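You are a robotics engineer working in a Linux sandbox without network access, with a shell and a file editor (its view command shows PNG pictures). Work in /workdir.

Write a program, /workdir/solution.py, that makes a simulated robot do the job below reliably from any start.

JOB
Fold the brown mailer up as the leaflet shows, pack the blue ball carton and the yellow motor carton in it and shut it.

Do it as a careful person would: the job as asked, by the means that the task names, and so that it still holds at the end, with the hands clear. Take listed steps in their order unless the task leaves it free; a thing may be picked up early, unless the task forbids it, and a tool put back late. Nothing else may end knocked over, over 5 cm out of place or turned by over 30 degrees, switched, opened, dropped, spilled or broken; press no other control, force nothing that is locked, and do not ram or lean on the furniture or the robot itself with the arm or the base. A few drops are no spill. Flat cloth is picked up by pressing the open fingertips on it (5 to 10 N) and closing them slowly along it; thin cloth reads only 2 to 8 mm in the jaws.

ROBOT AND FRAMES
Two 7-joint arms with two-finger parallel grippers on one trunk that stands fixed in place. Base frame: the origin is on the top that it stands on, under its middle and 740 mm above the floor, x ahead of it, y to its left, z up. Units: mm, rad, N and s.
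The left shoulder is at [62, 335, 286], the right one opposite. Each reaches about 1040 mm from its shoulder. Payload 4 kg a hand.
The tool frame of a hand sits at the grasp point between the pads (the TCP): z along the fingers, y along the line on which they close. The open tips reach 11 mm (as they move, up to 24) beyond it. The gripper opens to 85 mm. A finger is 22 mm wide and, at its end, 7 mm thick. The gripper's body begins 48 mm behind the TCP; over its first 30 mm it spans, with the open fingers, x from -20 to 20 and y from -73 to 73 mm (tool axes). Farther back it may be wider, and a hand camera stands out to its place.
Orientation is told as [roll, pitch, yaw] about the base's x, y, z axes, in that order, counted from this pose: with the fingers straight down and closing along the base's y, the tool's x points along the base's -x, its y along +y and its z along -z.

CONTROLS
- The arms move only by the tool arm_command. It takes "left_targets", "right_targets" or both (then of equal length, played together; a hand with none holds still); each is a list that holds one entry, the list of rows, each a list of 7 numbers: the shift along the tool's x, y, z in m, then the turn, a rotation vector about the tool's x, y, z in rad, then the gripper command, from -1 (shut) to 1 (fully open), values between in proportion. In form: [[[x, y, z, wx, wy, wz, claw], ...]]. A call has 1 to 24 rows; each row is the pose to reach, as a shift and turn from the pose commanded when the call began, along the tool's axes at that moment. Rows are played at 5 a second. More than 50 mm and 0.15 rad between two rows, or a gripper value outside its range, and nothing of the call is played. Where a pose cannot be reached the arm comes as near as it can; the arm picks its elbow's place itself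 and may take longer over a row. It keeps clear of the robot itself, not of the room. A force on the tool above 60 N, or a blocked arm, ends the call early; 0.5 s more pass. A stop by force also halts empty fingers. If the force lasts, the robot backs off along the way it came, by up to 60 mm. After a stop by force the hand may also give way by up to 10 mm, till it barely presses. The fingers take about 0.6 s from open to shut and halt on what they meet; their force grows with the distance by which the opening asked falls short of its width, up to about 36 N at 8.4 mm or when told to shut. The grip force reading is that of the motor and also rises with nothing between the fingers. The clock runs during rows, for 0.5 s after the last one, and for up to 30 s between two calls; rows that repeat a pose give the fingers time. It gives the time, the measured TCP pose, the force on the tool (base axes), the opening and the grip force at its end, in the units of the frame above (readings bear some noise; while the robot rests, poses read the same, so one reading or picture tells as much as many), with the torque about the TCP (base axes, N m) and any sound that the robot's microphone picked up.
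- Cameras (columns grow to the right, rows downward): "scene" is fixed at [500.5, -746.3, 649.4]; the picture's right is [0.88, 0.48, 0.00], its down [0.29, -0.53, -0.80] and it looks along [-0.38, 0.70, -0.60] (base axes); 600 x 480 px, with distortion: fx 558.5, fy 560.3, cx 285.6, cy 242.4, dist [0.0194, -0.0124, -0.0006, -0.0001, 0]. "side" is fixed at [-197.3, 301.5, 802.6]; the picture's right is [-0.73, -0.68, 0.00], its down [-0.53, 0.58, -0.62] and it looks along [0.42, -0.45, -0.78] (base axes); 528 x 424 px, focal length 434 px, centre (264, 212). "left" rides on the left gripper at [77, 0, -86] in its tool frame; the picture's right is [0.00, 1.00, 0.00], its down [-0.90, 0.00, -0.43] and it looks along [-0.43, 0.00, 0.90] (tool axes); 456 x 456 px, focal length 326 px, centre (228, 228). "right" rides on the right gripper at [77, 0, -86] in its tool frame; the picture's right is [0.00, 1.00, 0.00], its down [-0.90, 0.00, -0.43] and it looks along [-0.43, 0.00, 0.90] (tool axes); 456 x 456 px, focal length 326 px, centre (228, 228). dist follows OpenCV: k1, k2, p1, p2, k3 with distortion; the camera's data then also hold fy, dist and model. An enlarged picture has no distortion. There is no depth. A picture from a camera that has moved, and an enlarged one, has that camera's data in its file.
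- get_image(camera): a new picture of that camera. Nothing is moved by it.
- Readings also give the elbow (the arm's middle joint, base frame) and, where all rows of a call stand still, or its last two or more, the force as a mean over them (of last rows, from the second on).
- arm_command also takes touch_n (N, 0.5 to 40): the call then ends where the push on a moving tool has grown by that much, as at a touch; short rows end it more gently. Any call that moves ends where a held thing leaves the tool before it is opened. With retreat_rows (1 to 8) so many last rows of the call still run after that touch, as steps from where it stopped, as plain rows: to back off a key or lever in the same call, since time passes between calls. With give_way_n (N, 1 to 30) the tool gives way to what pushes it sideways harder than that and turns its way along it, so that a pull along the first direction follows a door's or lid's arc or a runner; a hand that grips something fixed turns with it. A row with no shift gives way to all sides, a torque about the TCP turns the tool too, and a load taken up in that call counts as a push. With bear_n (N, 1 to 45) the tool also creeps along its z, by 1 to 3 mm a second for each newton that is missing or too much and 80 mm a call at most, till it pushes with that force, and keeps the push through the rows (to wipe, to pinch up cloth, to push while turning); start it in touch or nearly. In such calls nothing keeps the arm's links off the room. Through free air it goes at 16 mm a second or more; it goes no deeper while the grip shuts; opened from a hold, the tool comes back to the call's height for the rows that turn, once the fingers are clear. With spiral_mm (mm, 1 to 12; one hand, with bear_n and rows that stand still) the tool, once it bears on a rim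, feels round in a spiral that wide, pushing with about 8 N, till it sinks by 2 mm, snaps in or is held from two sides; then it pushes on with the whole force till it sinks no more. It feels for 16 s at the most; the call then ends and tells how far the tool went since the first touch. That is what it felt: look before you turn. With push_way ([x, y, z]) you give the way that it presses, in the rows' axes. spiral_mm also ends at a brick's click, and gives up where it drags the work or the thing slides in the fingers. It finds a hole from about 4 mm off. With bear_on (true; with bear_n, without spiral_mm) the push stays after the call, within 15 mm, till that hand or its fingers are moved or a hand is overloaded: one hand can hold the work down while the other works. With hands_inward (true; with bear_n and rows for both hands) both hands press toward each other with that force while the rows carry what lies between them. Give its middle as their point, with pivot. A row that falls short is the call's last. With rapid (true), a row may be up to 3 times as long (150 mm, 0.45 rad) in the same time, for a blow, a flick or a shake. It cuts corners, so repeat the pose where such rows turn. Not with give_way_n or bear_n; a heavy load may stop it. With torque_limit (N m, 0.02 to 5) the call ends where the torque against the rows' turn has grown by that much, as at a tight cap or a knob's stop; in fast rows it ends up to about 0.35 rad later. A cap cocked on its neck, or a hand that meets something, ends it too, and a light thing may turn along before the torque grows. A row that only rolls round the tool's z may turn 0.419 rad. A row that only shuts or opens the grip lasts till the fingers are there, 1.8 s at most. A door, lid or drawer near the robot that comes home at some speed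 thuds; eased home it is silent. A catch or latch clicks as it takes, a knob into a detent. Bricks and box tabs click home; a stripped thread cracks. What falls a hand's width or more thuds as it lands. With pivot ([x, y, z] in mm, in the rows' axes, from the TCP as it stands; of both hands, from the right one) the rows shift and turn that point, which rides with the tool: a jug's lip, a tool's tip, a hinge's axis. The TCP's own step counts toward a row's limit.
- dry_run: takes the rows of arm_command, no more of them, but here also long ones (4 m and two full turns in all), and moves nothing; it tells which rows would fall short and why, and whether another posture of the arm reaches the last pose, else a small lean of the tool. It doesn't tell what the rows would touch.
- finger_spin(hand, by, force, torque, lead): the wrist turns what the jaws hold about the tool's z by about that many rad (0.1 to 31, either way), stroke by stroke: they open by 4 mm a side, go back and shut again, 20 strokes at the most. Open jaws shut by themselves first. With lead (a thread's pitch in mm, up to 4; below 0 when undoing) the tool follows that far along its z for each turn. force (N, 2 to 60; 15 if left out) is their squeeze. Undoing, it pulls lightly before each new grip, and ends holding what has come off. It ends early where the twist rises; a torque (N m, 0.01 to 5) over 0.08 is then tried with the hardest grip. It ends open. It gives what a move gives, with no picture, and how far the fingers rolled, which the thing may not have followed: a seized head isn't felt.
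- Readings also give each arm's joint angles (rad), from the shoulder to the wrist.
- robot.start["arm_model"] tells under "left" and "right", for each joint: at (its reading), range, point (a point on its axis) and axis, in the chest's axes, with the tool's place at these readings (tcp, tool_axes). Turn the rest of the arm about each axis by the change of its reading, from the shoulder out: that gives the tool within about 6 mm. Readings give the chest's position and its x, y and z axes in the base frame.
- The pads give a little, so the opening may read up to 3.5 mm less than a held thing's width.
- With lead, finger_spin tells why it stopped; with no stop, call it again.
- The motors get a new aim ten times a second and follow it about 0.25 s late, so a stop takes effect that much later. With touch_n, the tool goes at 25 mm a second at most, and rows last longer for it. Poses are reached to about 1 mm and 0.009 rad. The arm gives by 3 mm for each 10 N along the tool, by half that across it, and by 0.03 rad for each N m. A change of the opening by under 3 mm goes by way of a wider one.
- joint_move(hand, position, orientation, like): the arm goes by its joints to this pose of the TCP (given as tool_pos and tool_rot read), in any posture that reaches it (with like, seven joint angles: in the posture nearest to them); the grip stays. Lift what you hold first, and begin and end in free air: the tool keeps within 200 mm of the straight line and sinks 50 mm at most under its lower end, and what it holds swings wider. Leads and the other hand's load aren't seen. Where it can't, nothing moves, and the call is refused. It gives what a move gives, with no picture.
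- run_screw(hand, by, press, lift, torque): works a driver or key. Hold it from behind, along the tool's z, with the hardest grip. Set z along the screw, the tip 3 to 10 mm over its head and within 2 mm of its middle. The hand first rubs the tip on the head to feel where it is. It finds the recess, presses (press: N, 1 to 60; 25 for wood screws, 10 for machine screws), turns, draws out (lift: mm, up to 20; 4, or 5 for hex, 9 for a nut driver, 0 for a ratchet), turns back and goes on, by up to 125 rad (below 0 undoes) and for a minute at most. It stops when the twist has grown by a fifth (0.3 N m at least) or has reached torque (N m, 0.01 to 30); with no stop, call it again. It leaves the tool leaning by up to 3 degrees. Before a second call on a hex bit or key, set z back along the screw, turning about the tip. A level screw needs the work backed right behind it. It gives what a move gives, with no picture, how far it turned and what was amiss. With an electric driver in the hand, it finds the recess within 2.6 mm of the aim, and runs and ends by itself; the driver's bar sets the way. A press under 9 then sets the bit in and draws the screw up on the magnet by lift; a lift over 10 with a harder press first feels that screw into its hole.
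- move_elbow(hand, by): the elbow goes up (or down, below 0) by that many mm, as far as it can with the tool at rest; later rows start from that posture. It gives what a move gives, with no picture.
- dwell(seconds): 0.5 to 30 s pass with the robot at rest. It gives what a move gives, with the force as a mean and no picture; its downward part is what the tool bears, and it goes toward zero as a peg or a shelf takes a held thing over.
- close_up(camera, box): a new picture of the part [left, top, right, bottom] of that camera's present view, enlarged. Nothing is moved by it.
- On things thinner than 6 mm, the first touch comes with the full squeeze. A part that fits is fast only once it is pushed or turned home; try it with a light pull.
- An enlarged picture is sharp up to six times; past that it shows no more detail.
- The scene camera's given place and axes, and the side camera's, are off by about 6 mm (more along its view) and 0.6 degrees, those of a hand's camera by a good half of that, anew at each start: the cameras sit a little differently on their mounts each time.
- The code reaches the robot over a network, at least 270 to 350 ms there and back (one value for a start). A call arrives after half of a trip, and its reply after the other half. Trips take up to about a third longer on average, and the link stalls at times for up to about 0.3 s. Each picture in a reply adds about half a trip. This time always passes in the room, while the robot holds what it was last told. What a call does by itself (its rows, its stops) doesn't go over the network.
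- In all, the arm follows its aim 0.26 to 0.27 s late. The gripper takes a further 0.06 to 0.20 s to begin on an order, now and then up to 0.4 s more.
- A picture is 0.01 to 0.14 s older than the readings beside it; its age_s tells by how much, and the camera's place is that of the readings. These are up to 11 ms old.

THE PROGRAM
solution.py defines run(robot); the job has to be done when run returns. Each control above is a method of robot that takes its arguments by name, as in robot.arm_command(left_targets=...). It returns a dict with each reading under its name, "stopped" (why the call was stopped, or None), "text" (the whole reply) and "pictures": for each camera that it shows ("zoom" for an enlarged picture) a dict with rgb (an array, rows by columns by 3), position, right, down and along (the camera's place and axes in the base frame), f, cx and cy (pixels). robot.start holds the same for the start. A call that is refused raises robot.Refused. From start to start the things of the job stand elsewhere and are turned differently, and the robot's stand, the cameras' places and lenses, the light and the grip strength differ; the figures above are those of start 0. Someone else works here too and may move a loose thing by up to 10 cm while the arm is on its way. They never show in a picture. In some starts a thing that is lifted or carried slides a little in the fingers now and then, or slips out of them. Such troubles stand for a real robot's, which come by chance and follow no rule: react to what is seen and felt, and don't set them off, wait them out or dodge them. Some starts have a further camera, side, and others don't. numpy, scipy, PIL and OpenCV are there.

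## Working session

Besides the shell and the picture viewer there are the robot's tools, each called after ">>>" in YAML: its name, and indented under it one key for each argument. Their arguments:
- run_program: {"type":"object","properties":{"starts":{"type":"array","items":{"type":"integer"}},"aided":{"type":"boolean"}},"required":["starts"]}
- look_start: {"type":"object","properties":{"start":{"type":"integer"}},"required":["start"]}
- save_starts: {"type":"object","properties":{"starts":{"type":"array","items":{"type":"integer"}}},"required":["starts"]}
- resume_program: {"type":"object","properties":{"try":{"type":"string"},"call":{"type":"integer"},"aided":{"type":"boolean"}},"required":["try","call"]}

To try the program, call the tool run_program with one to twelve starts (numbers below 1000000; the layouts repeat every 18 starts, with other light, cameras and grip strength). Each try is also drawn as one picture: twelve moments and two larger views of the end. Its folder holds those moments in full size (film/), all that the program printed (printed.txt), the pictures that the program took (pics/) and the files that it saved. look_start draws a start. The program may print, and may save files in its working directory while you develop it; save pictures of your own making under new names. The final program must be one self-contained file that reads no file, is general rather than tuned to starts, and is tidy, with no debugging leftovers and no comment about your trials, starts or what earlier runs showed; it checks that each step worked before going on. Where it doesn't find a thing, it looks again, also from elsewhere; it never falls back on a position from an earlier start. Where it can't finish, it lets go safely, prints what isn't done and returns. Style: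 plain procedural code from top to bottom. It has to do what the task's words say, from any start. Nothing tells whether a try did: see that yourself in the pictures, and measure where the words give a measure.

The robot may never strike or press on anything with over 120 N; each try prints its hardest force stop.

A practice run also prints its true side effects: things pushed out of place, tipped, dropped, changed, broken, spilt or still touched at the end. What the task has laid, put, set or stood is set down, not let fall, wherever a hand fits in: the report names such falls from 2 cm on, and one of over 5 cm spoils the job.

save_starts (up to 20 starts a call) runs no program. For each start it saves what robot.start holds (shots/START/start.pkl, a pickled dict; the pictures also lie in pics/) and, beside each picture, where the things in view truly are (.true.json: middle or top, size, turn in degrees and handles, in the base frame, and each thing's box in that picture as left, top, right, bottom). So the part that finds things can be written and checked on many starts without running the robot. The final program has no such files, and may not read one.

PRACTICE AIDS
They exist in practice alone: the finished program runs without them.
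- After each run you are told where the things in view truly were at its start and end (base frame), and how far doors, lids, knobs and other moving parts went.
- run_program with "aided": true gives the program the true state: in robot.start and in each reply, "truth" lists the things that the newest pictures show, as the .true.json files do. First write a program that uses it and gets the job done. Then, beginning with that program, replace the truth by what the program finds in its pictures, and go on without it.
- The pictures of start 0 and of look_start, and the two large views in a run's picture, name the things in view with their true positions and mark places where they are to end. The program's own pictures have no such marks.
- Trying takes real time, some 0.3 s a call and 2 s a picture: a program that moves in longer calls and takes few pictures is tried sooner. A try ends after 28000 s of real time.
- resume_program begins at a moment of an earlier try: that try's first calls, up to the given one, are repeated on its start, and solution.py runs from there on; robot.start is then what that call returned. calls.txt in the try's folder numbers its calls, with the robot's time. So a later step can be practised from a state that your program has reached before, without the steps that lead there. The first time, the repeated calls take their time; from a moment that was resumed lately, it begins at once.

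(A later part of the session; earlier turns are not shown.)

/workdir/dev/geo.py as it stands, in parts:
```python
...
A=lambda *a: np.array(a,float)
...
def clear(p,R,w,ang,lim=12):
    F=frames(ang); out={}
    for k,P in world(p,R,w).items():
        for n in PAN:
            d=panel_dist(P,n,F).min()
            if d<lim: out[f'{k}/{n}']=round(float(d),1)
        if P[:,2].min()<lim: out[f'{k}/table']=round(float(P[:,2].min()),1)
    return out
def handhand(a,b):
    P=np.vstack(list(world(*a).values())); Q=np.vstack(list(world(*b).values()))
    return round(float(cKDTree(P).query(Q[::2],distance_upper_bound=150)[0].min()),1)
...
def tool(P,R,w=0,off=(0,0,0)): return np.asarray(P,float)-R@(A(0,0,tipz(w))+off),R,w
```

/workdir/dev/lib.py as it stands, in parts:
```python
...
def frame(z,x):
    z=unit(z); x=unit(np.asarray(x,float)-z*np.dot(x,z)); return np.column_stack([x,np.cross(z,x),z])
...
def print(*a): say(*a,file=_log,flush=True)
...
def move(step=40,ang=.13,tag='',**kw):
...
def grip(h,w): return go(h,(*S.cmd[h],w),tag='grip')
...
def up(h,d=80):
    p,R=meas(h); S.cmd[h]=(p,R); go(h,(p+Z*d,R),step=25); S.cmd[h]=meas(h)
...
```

```bash
mkdir -p /workdir/src; cd /workdir
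cat > src/a_base.py <<'E'
"""Folds the brown mailer, packs the two cartons in it and shuts it.

Lengths are in mm, angles in degrees and forces in N unless a name says otherwise.
The mailer's own frame has u along its long walls, v towards the lid and z up.
A place is (x, y, yaw) of that frame on the bench; a pose is (position, axes, opening) of a hand.
"""
from types import SimpleNamespace

import cv2
import numpy as np
from scipy.optimize import least_squares
from scipy.spatial.transform import Rotation

U, V, Z = np.eye(3)
HANDS = ('left', 'right')
SIDE = {'left': 1, 'right': -1}
OTHER = {'left': 'right', 'right': 'left'}
DOWN = np.diag([-1.0, 1.0, -1.0])       # the tool's axes at zero roll, pitch and yaw
UPPER_ARM, FOREARM, HAND_LENGTH = 421.0, 314.4, 309.5
CORNER = np.array([-11.0, 0.0, 0.0])    # the fingertips' narrow edge, on the side away from the camera
CLEAR = 300.0                           # a hand at this height passes over everything on the bench
CARD = 3.0
CARTONS = {'blue': (72.0, 44.0, 17.0), 'yellow': (62.0, 36.0, 20.0)}
TRAY_FLOOR = 4.0

S = SimpleNamespace()                   # what is known of the robot, the room and the mailer


class Failed(Exception):
    """A step did not come out as it should."""


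# ---------------------------------------------------------------- geometry

def vec(*values):
    return np.array(values, float)


def cos(deg):
    return np.cos(np.radians(deg))


def sin(deg):
    return np.sin(np.radians(deg))


def wrap(angle, half=180.0):
    return (angle + half) % (2 * half) - half


def dot(a, b):
    return np.einsum('...i,...i->...', a, b)


def length(v):
    return np.sqrt(dot(v, v))


def unit(v):
    v = np.asarray(v, float)
    return v / np.maximum(length(v), 1e-9)[..., None]


def rot(axis, deg):
    return Rotation.from_rotvec(unit(axis) * np.radians(deg)).as_matrix()


def heading(deg):
    return np.stack([cos(deg), sin(deg), 0 * cos(deg)], -1)


def axes(z, x):
    """Axes with this z, and with x as near to the one given as can be."""
    z = unit(z)
    x = unit(x - z * dot(x, z))
    return np.column_stack([x, np.cross(z, x), z])


def lean(deg, way, camera):
    """Axes of a hand that points down, its wrist leaning towards way and its camera facing camera."""
    return axes(-(cos(deg) * Z + sin(deg) * unit(way)), camera)


def tip_length(opening):
    """How far the fingertips reach beyond the grasp point."""
    return np.sqrt(57.5 ** 2 - (opening / 2 - 5.5) ** 2) - 33.2


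def tips(point, R, opening=0.0, offset=(0, 0, 0)):
    """The pose that puts a spot of the fingertips, offset from their middle, at point."""
    return np.asarray(point, float) - R @ (vec(0, 0, tip_length(opening)) + offset), R, opening


def shifted(pose, shift):
    return pose[0] + shift, pose[1], pose[2]


def opened(pose, opening):
    return pose[0], pose[1], opening


def above(pose):
    return shifted(pose, Z * max(0.0, CLEAR - pose[0][2]))


def frames(places):
    """Origins and axes of one place or of an array of places."""
    places = np.asarray(places, float)
    u, v = heading(places[..., 2]), heading(places[..., 2] + 90)
    return places * vec(1, 1, 0), np.stack([u, v, np.cross(u, v)], -1)


def placed(pose, place=None):
    """A pose in the mailer's frame, told in the base frame."""
    origin, M = frames(S.place if place is None else place)
    return origin + M @ pose[0], M @ pose[1], pose[2]


def unplaced(pose):
    origin, M = frames(S.place)
    return M.T @ (pose[0] - origin), M.T @ pose[1], pose[2]


# ---------------------------------------------------------------- the mailer

def rectangle(u0, u1, v0, v1):
    return [(u0, v0), (u1, v0), (u1, v1), (u0, v1)]


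def make_panels():
    """Each panel's parent, a point on its crease, the crease's direction and its outline on the flat blank."""
    panels = {
        'base': (None, (0, 0), (1, 0), rectangle(-93, 93, -54, 54)),
        'front': ('base', (0, -54), (-1, 0), rectangle(-90.2, 90.2, -114.5, -54)),
        'back': ('base', (0, 54), (1, 0), rectangle(-90.2, 90.2, 54, 115)),
        'lid': ('back', (0, 115), (1, 0), rectangle(-82.5, 82.5, 115, 219.3)),
        'flap': ('lid', (0, 219.3), (1, 0), [(-77.7, 219.3), (77.7, 219.3), (77.7, 254), (71, 268), (57, 274.3),
                                             (-57, 274.3), (-71, 268), (-77.7, 254)])}
    ear = [(90.2, 57), (136.5, 57), (139.7, 60), (139.7, 97), (114.5, 111), (90.2, 112.5)]
    wing = [(82.5, 117.5), (97, 122), (110, 130), (123, 145), (134, 162), (134, 194.5), (82.5, 212)]
    for s in (1, -1):
        for name, parent, crease, outline in (
                ('front ear', 'front', 90.2, [(u, -v) for u, v in ear]),
                ('back ear', 'back', 90.2, ear),
                ('outer', 'base', 93, rectangle(93, 154.3, -55.3, 55.3)),
                ('top', ('outer', s), 154.3, rectangle(154.3, 160.7, -51, 51)),
                ('inner', ('top', s), 160.7, [(160.7, -51), (219.5, -48), (219.5, 48), (160.7, 51)]),
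                ('wing', 'lid', 82.5, wing)):
            panels[name, s] = (parent, (s * crease, 0), (0, -s), [(s * u, v) for u, v in outline])
    return panels


PANELS = make_panels()


def panel_frames(folds):
    """The turn and shift that take each panel from the flat blank to where these folds put it."""
    result = {}
    for name, (parent, point, way, _) in PANELS.items():
        R, t = result.get(parent, (np.eye(3), np.zeros(3)))
        Q, crease = rot(vec(*way, 0), folds.get(name, 0.0)), vec(*point, CARD / 2)
        result[name] = R @ Q, t + R @ (crease - Q @ crease)
    return result


def mailer_points(folds):
    """Corners and edge middles of all panels, in the mailer's frame."""
    points = []
    for name, (R, t) in panel_frames(folds).items():
        corners = np.array([(u, v, CARD / 2) for u, v in PANELS[name][3]])
        if len(corners) == 4:
            corners = np.vstack([corners, (corners + np.roll(corners, 1, 0)) / 2])
        points.extend(corners @ R.T + t)
    points = np.array(points)
    return points[np.unique(np.round(points / 20), axis=0, return_index=True)[1]]


def swung(crease, outward, deg, radius):
    """A point on the outer face of a panel that has been folded up by deg."""
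    return crease + radius * (cos(deg) * outward + sin(deg) * Z) + CARD / 2 * (sin(deg) * outward - cos(deg) * Z)

E
cat > src/b_motion.py <<'E'

# ---------------------------------------------------------------- moving the arms

def call(control, **arguments):
    reply = getattr(S.robot, control)(**arguments)
    S.readings.update(reply)
    S.clicks += sum(line.count('click') for line in reply['text'].split('\n') if line.startswith('heard'))
    return reply


def width(hand):
    return S.readings[hand + '_grip_width']


def measured(hand):
    R = Rotation.from_euler('xyz', S.readings[hand + '_tool_rot']).as_matrix() @ DOWN
    return np.array(S.readings[hand + '_tool_pos'], float), R, S.aim[hand][2]


def between(a, b, step, turn):
    """Evenly spaced poses after a up to b, at most step (mm) and turn (rad) apart."""
    spin = Rotation.from_matrix(a[1].T @ b[1]).as_rotvec()
    count = int(max(length(b[0] - a[0]) / step, length(spin) / turn)) + 1
    return [(a[0] + (b[0] - a[0]) * t, a[1] @ Rotation.from_rotvec(spin * t).as_matrix(), a[2] + (b[2] - a[2]) * t)
            for t in np.arange(1, count + 1) / count]


def glide(hand, poses, step=45.0, turn=0.14, **options):
    """Moves a hand through poses in the base frame. Returns whether a touch ended the move."""
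    rows = []
    for pose in poses:
        rows += between(rows[-1] if rows else S.aim[hand], pose, step, turn)
    while rows:
        part, (p, R, _) = rows[:24], S.aim[hand]
        targets = [[*map(float, R.T @ (q - p) / 1000), *map(float, Rotation.from_matrix(R.T @ Q).as_rotvec()),
                    float(np.clip(opening / 42.5 - 1, -1, 1))] for q, Q, opening in part]
        stopped = call('arm_command', **{hand + '_targets': [targets]}, **options)['stopped'] or ''
        S.aim[hand] = part[-1]
        now = measured(hand)
        astray = length(now[0] - part[-1][0]) > 22 or np.trace(now[1].T @ part[-1][1]) < 2.97
        if stopped or astray or 'bear_n' in options:
            S.aim[hand] = now
        if 'left the tool' in stopped:
            rest = rows[min(int(np.argmin([length(row[0] - now[0]) for row in part])) + 1, len(rows) - 1):]
            rows = between(now, rest[0], step, turn) + rest[1:]
        elif stopped and 'touch_n' in options:
            return True
        elif stopped or (astray and 'bear_n' not in options):
            raise Failed(f'the {hand} hand did not get through' + (f' ({stopped})' if stopped else ''))
        else:
            rows = rows[24:]
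    return False


def work(hand, poses, step=45.0, turn=0.14, **options):
    """Moves a hand through poses in the mailer's frame."""
    return glide(hand, [placed(pose) for pose in poses], step, turn, **options)


def set_grip(hand, opening):
    glide(hand, [opened(S.aim[hand], opening)])


def wait(seconds):
    call('dwell', seconds=seconds)


def rise(hand):
    """Takes a hand straight up until it is above everything on the bench."""
    if S.aim[hand][0][2] < CLEAR - 30:
        try:
            glide(hand, [above(S.aim[hand])])
        except Failed:
            if measured(hand)[0][2] < CLEAR - 80:
                raise
        S.aim[hand] = measured(hand)


def swing_to(hand, pose, swivel):
    """Goes to a pose in free air by the joints, with the elbow swung as planned."""
    start = measured(hand)
    for stops in (1, 2, 4):
        try:
            for p, R, _ in between(start, pose, length(pose[0] - start[0]) / (stops - 0.5) + 1, np.inf):
                like = np.clip(posture(hand, p, R, swivel)[0], -3.05, 3.05)
                reply = call('joint_move', hand=hand, position=p.tolist(), like=like.tolist(),
                             orientation=Rotation.from_matrix(R @ DOWN).as_euler('xyz').tolist())
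                S.aim[hand] = start = measured(hand)
                if reply['stopped']:
                    raise Failed(f'the {hand} arm was stopped on its way ({reply["stopped"]})')
            return
        except S.robot.Refused:
            continue
    raise Failed(f'the {hand} arm finds no way to its next pose')


def travel(hand, pose, swivel=0.0):
    """Goes up, over everything and straight down to a pose in the base frame."""
    rise(hand)
    swing_to(hand, above(pose), swivel)
    if pose[0][2] < CLEAR or abs(pose[2] - S.aim[hand][2]) > 1:
        glide(hand, [opened(S.aim[hand], pose[2]), pose])
        S.aim[hand] = measured(hand)


def raise_elbow(hand):
    """Undoes the elbow's drift to one side."""
    p, R, _ = measured(hand)
    if np.abs(S.readings[hand + '_elbow'] - posture(hand, p, R, 0.0)[1]).max() > 70:
        call('move_elbow', hand=hand, by=100)

E
cat > src/c_plan.py <<'E'

# ---------------------------------------------------------------- choosing where and how to work

def shoulder(hand):
    return vec(60, 330 * SIDE[hand], 286)


def posture(hand, p, R, swivel):
    """Joint angles (rad), elbow and wrist for arrays of poses; swivel swings the elbow outward."""
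    g, along = SIDE[hand], R[..., 2]
    wrist = p - HAND_LENGTH * along
    span = length(wrist - shoulder(hand))[..., None]
    line = (wrist - shoulder(hand)) / span
    top = unit(Z - line * line[..., 2:])
    part = np.clip((UPPER_ARM ** 2 - FOREARM ** 2 + span ** 2) / (2 * span), -420, 420)
    out = top * cos(swivel) + g * np.cross(top, line) * sin(swivel)
    elbow = shoulder(hand) + line * part + out * np.sqrt(UPPER_ARM ** 2 - part ** 2)
    upper, fore = unit(elbow - shoulder(hand)), unit(wrist - elbow)
    forward = np.where(dot(upper[..., :2], line[..., :2]) < 0, -1, 1)
    q1 = np.arctan2(upper[..., 1] * forward, upper[..., 0] * forward)
    level, hinge = heading(np.degrees(q1) + 90), unit(np.cross(upper, fore))
    q3 = np.arctan2(-dot(hinge, np.cross(level, upper)), dot(hinge, level))
    below = np.cross(hinge, fore)
    bend = np.where(dot(along, below) < 0, -1, 1)
    q5 = np.arctan2(dot(along, hinge) * bend, dot(along, below) * bend)
    carried = below - (dot(below, along) / (1.0001 + dot(fore, along)))[..., None] * (fore + along)
    twist = np.arctan2(-dot(R[..., 0], np.cross(along, carried)), -dot(R[..., 0], carried))
    joints = [-g * q1, forward * np.arccos(upper[..., 2]), g * q3, np.arccos(np.clip(dot(upper, fore), -1, 1)),
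              g * q5, bend * np.arccos(np.clip(dot(along, fore), -1, 1)), g * (twist - q5)]
    return np.stack(joints, -1), elbow, wrist


LINK_RADII = vec(60, 65, 55, 55, 55, 50, 50, 45, 35, 20)


def arm_points(hand, p, R, elbow, wrist):
    """Middles of the balls, with LINK_RADII, that stand for an arm from its upper part to its fingertips."""
    along = R[..., 2]
    return np.stack([(shoulder(hand) + elbow) / 2, elbow, (2 * elbow + wrist) / 3, (elbow + 2 * wrist) / 3, wrist,
                     p - 230 * along, p - 150 * along, p - 75 * along, p - 100 * along + 70 * R[..., 0],
                     p + 5 * along], -2)


def arm_now(hand):
    p, R, _ = measured(hand)
    return arm_points(hand, p, R, np.array(S.readings[hand + '_elbow'], float), p - HAND_LENGTH * R[..., 2])


def block_distance(points, place, half):
    """Distance from an upright block that stands at a place, with half its length and width and its height."""
    offset = points - vec(place[0], place[1], 0)
    beyond = np.stack([np.abs(offset @ heading(place[2])), np.abs(offset @ heading(place[2] + 90)),
                       points[..., 2]], -1) - half
    return length(np.maximum(beyond, 0)) + np.minimum(beyond.max(-1), 0)


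def edge_distance(points, edges):
    """How far points lie within some of the bench's edges, each given as its outward way and its offset."""
    return np.min([offset - points @ way for way, offset in edges], 0)


def post_distance(points, x, y, radius, height):
    return np.maximum(np.hypot(points[..., 0] - x, points[..., 1] - y) - radius, points[..., 2] - height)


def arm_room(hand, points):
    """The least gap between an arm and the room, the mast and the other arm's foot."""
    gaps = [post_distance(points, 0, 0, 25, 2000), post_distance(points, 0, 0, 65, 90),
            post_distance(points, 60, -330 * SIDE[hand], 70, 360)]
    gaps += [block_distance(points, *block) for block in S.blocks.values()]
    gaps.append(edge_distance(points, S.walls) - vec(-200, 90, 50, 20, 10, 10, 10, 10, 10, 10))
    own = post_distance(points[..., 5:, :], 60, 330 * SIDE[hand], 60, 350) - LINK_RADII[5:]
    return np.minimum((np.min(gaps, 0) - LINK_RADII).min(-1), own.min(-1))


def arms_gap(a, b):
    """The least gap between two arms behind their hands; a and b are arrays of (..., poses, balls, 3)."""
    a, b = a[..., :, None, :7, None, :], b[..., None, :, None, :7, :]
    return (length(a - b) - LINK_RADII[:7, None] - LINK_RADII[:7]).min((-1, -2, -3, -4))


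def ease(hand, p, R, swivels=(0, -20, 20), avoid=None):
    """How far (about in mm) an arm stays from its limits along each of several paths, given as (paths, poses, ...).

    Returns that margin, the swivel that gives it and the arm's balls."""
    best = None
    for swivel in swivels:
        q, elbow, wrist = posture(hand, p, R, swivel)
        span, points = length(wrist - shoulder(hand)), arm_points(hand, p, R, elbow, wrist)
        twist = np.unwrap(q[..., 4] + q[..., 6], axis=-1)
        roll = np.abs(twist - q[..., 4] * np.minimum(1, np.abs(q[..., 5]) / 0.5))
        margin = np.min([span - 246, 730 - span, (2.02 - np.abs(q[..., 5])) * 250, (2.95 - roll) * 100,
                         (3.0 - np.abs(q[..., 0])) * 100, arm_room(hand, points)], 0).min(-1)
        if avoid is not None:
            margin = np.minimum(margin, arms_gap(points, avoid))
        margin = np.minimum(margin, 45) - 0.2 * abs(swivel)
        if best is None:
            best = margin, np.full(margin.shape, float(swivel)), points
        better = margin > best[0]
        best = (np.where(better, margin, best[0]), np.where(better, swivel, best[1]),
                np.where(better[:, None, None, None], points, best[2]))
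    return best


def ease_at(hand, poses, places, **options):
    """The same for a path in the mailer's frame at each of several places."""
    origin, M = frames(places)
    p, R = np.array([pose[0] for pose in poses]), np.array([pose[1] for pose in poses])
    return ease(hand, origin[:, None] + p @ M.transpose(0, 2, 1), M[:, None] @ R, **options)


def ease_of(hand, paths, **options):
    """The same for several paths of one length in the base frame."""
    return ease(hand, np.array([[pose[0] for pose in path] for path in paths]),
                np.array([[pose[1] for pose in path] for path in paths]), **options)


def spots(points, places):
    origin, M = frames(places)
    return origin[..., None, :] + points @ np.swapaxes(M, -1, -2)


def mailer_room(places):
    """The least gap round the mailer at these places. What lies flat slides under the robot's feet."""
    points = mailer_points(S.folds)
    every = spots(points, places)
    standing = every[..., points[:, 2] > 12, :]
    gaps = [(edge_distance(every, S.walls) - 10).min(-1)]
    gaps += [(block_distance(every, *block) - 5).min(-1) for block in S.blocks.values()]
    if standing.size:
        gaps += [post_distance(standing, *post).min(-1)
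                 for post in ((0, 0, 65, 300), (60, 330, 55, 300), (60, -330, 55, 300))]
    return np.min(gaps, 0)


def support(points, places):
    """How far these points of the mailer lie within the bench."""
    return edge_distance(spots(np.array(points, float), places), S.edges).min(-1)


def weight_centre():
    centres, areas = [], []
    for name, (R, t) in panel_frames(S.folds).items():
        outline = np.array(PANELS[name][3], np.float32)
        centres.append(R @ vec(*outline.mean(0), 0) + t)
        areas.append(cv2.contourArea(outline))
    return np.average(centres, 0, areas)


def stations(spacing, turn):
    """Places at which the mailer stands safely as it is folded now."""
    grid = np.stack(np.meshgrid(np.arange(-150, 561, spacing), np.arange(-560, 561, spacing),
                                np.arange(-180, 180, turn)), -1).reshape(-1, 3).astype(float)
    grid = grid[support([weight_centre(), np.zeros(3)], grid) > 30]
    return grid[mailer_room(grid) > 10]


def effort(places):
    """What it costs to bring the mailer to these places, in the units of a margin."""
    change = length((places - S.place)[..., :2]) / 40 + np.abs(wrap(places[..., 2] - S.place[2])) / 25
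    return change + 10 * (change > 0)


def sample(path, count=5):
    """A few poses that stand for a path and for the way down to it."""
    return [above(path[0])] + [path[i] for i in np.unique(np.linspace(0, len(path) - 1, count).round().astype(int))]


def choose(ways, stay=False):
    """Ranks the ways of doing a step together with the places for it, the best first.

    A way holds the worker's path, perhaps the holder's, and the points that must lie on the bench."""
    places = np.array([S.place]) if stay else np.vstack([S.place, stations(30, 15)])
    plans, cache = [], {}
    for way in ways:
        for worker in HANDS:
            roles = [(worker, way['worker'])] + ([(OTHER[worker], way['holder'])] if 'holder' in way else [])
            margin = np.minimum(support(way.get('on_bench', [(0, 0, 0)]), places) + 15, 45)
            for hand, path in roles:
                if (hand, id(path)) not in cache:
                    cache[hand, id(path)] = screen(hand, sample(path), places)
                margin = np.minimum(margin, cache[hand, id(path)])
            best = np.argsort(effort(places) - margin)[:40]
            results = [ease_at(hand, sample(path, 9), places[best]) for hand, path in roles]
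            margin = np.min([margin[best]] + [result[0] for result in results], 0)
            if len(roles) == 2:
                margin = np.minimum(margin, arms_gap(results[0][2][:, 1:], results[1][2][:, 1:]) + 15)
            for i, k in enumerate(best):
                plans.append(SimpleNamespace(
                    **way, place=places[k], hand=worker, margin=margin[i],
                    score=min(margin[i], 35) - effort(places[k]) + way.get('bonus', 0),
                    swivel={hand: result[1][i] for (hand, _), result in zip(roles, results)},
                    balls={hand: result[2][i] for (hand, _), result in zip(roles, results)}))
    return sorted(plans, key=lambda plan: -plan.score)


def screen(hand, poses, places):
    """The margin of a path at many places, worked out in full only where the wrist is within reach."""
    span = length(spots(np.array([p - HAND_LENGTH * R[:, 2] for p, R, _ in poses]), places) - shoulder(hand))
    margin = np.minimum(span - 246, 730 - span).min(-1)
    near = margin > -10
    if near.any():
        margin[near] = ease_at(hand, poses, places[near])[0]
    return margin


def route(hand, grip, goal):
    """The margin, the places and the swivel of the best way to slide the mailer to goal by this grip."""
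    best = -np.inf, None, 0.0
    for vias in (None, stations(70, 30)):
        options = []
        for extra in (0, -360, 360):
            end = vec(goal[0], goal[1], S.place[2] + wrap(goal[2] - S.place[2]) + extra)
            if abs(end[2] - S.place[2]) < 290:
                middle = (S.place + end) / 2
                for via in [middle] if vias is None else vias:
                    via = vec(via[0], via[1], middle[2] + wrap(via[2] - middle[2]))
                    options.append(np.vstack([np.linspace(S.place, via, 8), np.linspace(via, end, 8)[1:]]))
        options = np.array(options)
        cost = length(np.diff(options, axis=1) * vec(1, 1, 2)).sum(-1) / 60
        keep = np.argsort(cost)[:400]
        options, cost = options[keep], cost[keep]
        origin, M = frames(options)
        margin, swivel, _ = ease(hand, origin + M @ grip[0], M @ grip[1])
        room = np.minimum(mailer_room(options), support([(0, -20, 0)], options))
        margin = np.minimum(margin, (room[:, 1:] + np.maximum(0, 10 - room[:, :1])).min(-1) + 5)
        i = np.argmax(np.minimum(margin, 25) - cost)
        if margin[i] > best[0]:
            best = margin[i], options[i], swivel[i]
        if best[0] > 15:
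            break
    return best


def park(hand, avoid):
    """Takes an idle hand to where it is clear of the other arm's balls in avoid."""
    if S.aim[hand][0][2] > CLEAR - 30 and arms_gap(arm_now(hand)[None], avoid) > 70:
        return
    poses = []
    for turn in range(-30, 91, 15):
        way = heading(SIDE[hand] * turn)
        for radius, height, tilt in ((300, 340, 0), (420, 340, 0), (480, 480, 35), (480, 800, 80)):
            p = shoulder(hand) * vec(1, 1, 0) + way * radius + Z * height
            poses.append((p, lean(tilt, -way, way + Z), S.aim[hand][2]))
    margin, swivel, balls = ease_of(hand, [[pose] for pose in poses])
    margin = np.minimum(margin, np.minimum(arms_gap(balls, avoid) - 40, 40))
    i = np.argmax(margin - np.array([length(pose[0] - S.aim[hand][0]) for pose in poses]) / 40)
    travel(hand, poses[i], swivel[i])

E
cat > /tmp/t.py <<'E'
exec(open('/workdir/src/a_base.py').read()+open('/workdir/src/b_motion.py').read()+open('/workdir/src/c_plan.py').read())
np.set_printoptions(suppress=True,precision=2)
print([round(tip_length(w),1) for w in (0,40,85)])
for h,p,R,sw in (('left',vec(459.4,19.8,246.5),DOWN,0),('right',vec(232.6,-94.5,274.3),rot(Z,-108)@lean(6,U,-U),0),('left',vec(479.8,199.3,269.9),lean(20,U,U),0),('right',vec(391.8,-238.1,273.7),rot(Z,85)@lean(0,-V,-V),0),('left',vec(224.6,-193.7,261.5),rot(Z,85)@lean(25,V,V),10)):
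    print(h,posture(h,p,R,sw))
E
python3 /tmp/t.py
```

```text
[np.float64(24.0), np.float64(22.4), np.float64(10.8)]
left (array([0.66, 0.51, 0.  , 1.37, 0.  , 1.26, 2.48]), array([223.16, 203.28, 652.82]), array([459.4,  19.8, 556. ]))
right (array([ 0.9 , -0.07,  0.  ,  2.04, -0.04,  1.07,  0.38]), array([  42.92, -351.51,  706.1 ]), array([ 222.6 , -125.27,  582.1 ]))
left (array([ 0.24,  0.6 ,  0.  ,  1.21, -0.08,  1.67, -0.24]), array([289.08, 273.04, 634.59]), array([585.66, 199.3 , 560.73]))
right (array([ 0.27,  0.13,  0.  ,  1.84, -0.  ,  1.18, -0.36]), array([ 111.88, -315.63,  703.54]), array([ 391.8, -238.1,  583.2]))
left (array([ 1.33,  0.56, -0.3 ,  1.37,  0.62,  1.26,  1.45]), array([113.76, 114.57, 643.69]), array([  94.3, -182.3,  542. ]))
```

```bash
cd /workdir; cat > /tmp/g.py <<'E'
import sys; sys.path.insert(0,'dev')
from geo import *
import geo
base={'front':90,'back':90,'fear+':90,'fear-':90,'bear+':90,'bear-':90,'outer+':90,'outer-':90,'top+':90,'top-':90,'inner+':90,'inner-':90}
def wing(ph,al,ln,r=36,z=122,s=1):
    way=s*cos(al)*U-sin(al)*V; R=lean(ln,way,way)
    d=s*cos(ph)*U-sin(ph)*V; n=s*sin(ph)*U+cos(ph)*V
    return tool(A(82.5*s,54,z)+r*d+n*(1.5+6.3*abs(n@R[:,1])),R,0,A(-11,0,0))
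for hl in (0,10):
  H=tool(A(0,54,150),lean(hl,-U,-U),3); print('holder',clear(*H,base,6))
for ln in (30,38,45):
  for k in (.2,.35):
    print(ln,k)
    for ph in (0,45,90,130,160):
        p=wing(ph,-5+k*ph,ln); print('  ',ph,clear(*p,{**base,'wing+':ph},5),handhand(p,H))
E
python3 /tmp/g.py
```

```text
holder {'pad/lid': -0.0, 'pad/flap': -0.0, 'knuckle/flap': 0.7}
holder {'pad/lid': -0.0, 'pad/flap': -0.0, 'knuckle/flap': 0.7}
30 0.2
   0 {'pad/wing+': -0.0, 'finger/wing+': -0.9} 87.2
   45 {'pad/wing+': -0.0, 'finger/wing+': -1.1} 82.6
   90 {'pad/wing+': -0.0, 'finger/wing+': 4.4} 60.4
   130 {'pad/wing+': 0.0, 'finger/wing+': 3.5} 40.0
   160 {'pad/wing+': 0.0, 'finger/wing+': -0.2, 'knuckle/lid': -0.2, 'knuckle/flap': 3.8, 'knuckle/wing+': 2.0} 26.9
30 0.35
   0 {'pad/wing+': -0.0, 'finger/wing+': -0.9} 87.2
   45 {'pad/wing+': -0.0, 'finger/wing+': -1.4} 82.2
   90 {'pad/wing+': -0.0, 'finger/wing+': 2.4} 62.2
   130 {'pad/wing+': 0.0} 38.6
   160 {'pad/wing+': 0.0, 'finger/wing+': 3.5} 23.2
38 0.2
   0 {'pad/wing+': -0.0, 'finger/wing+': -0.8} 102.6
   45 {'pad/wing+': -0.0, 'finger/wing+': -0.8} 97.9
   90 {'pad/wing+': -0.0, 'finger/wing+': 4.8} 75.3
   130 {'pad/wing+': 0.0, 'finger/wing+': 3.9} 54.4
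   160 {'pad/wing+': 0.0, 'finger/wing+': 0.1, 'knuckle/lid': 4.1, 'knuckle/wing+': 3.9} 42.1
38 0.35
   0 {'pad/wing+': -0.0, 'finger/wing+': -0.8} 102.6
   45 {'pad/wing+': -0.0, 'finger/wing+': -1.1} 97.6
   90 {'pad/wing+': -0.0, 'finger/wing+': 2.8} 77.2
   130 {'pad/wing+': 0.0} 52.9
   160 {'pad/wing+': 0.0, 'finger/wing+': 3.9} 38.6
45 0.2
   0 {'pad/wing+': -0.0, 'finger/wing+': -0.9} 111.5
   45 {'pad/wing+': -0.0, 'finger/wing+': -0.6} 106.7
   90 {'pad/wing+': -0.0} 85.2
   130 {'pad/wing+': 0.0, 'finger/wing+': 4.2} 63.9
   160 {'pad/wing+': 0.0, 'finger/wing+': 0.3} 50.7
45 0.35
   0 {'pad/wing+': -0.0, 'finger/wing+': -0.9} 111.5
   45 {'pad/wing+': -0.0, 'finger/wing+': -1.2} 107.1
   90 {'pad/wing+': -0.0, 'finger/wing+': 3.0} 86.8
   130 {'pad/wing+': 0.0} 61.2
   160 {'pad/wing+': 0.0, 'finger/wing+': 4.2} 47.5
```

```bash
cd /workdir; ls; ls src dev runs; wc -l src/* dev/*.py
```

```text
dev
pics
runs
shots
solution.py
src
start0
dev:
e1.py
e2.py
e3.py
e4.py
e5.py
e6.py
e7.py
e8.py
e9.py
geo.py
lib.py
mk.sh
mont.py
steps.py
util.py

runs:
002_start15
003_start1
004_start1
005_start10
006_start10
007_start0
008_start1
009_start1
010_start1
011_start1
012_start1
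013_start1
014_start15
015_start8
016_start8
017_start8
018_start8
019_start8
020_start8
021_start8
022_start8
023_start8
024_start8
025_start8
026_start8
027_start8
028_start8
029_start8
030_start8
031_start8

src:
a_base.py
b_motion.py
c_plan.py
  181 src/a_base.py
  111 src/b_motion.py
  249 src/c_plan.py
   21 dev/e1.py
   35 dev/e2.py
   18 dev/e3.py
   16 dev/e4.py
   17 dev/e5.py
   10 dev/e6.py
    7 dev/e7.py
    8 dev/e8.py
   10 dev/e9.py
   90 dev/geo.py
  143 dev/lib.py
    9 dev/mont.py
   86 dev/steps.py
   23 dev/util.py
 1034 total
```

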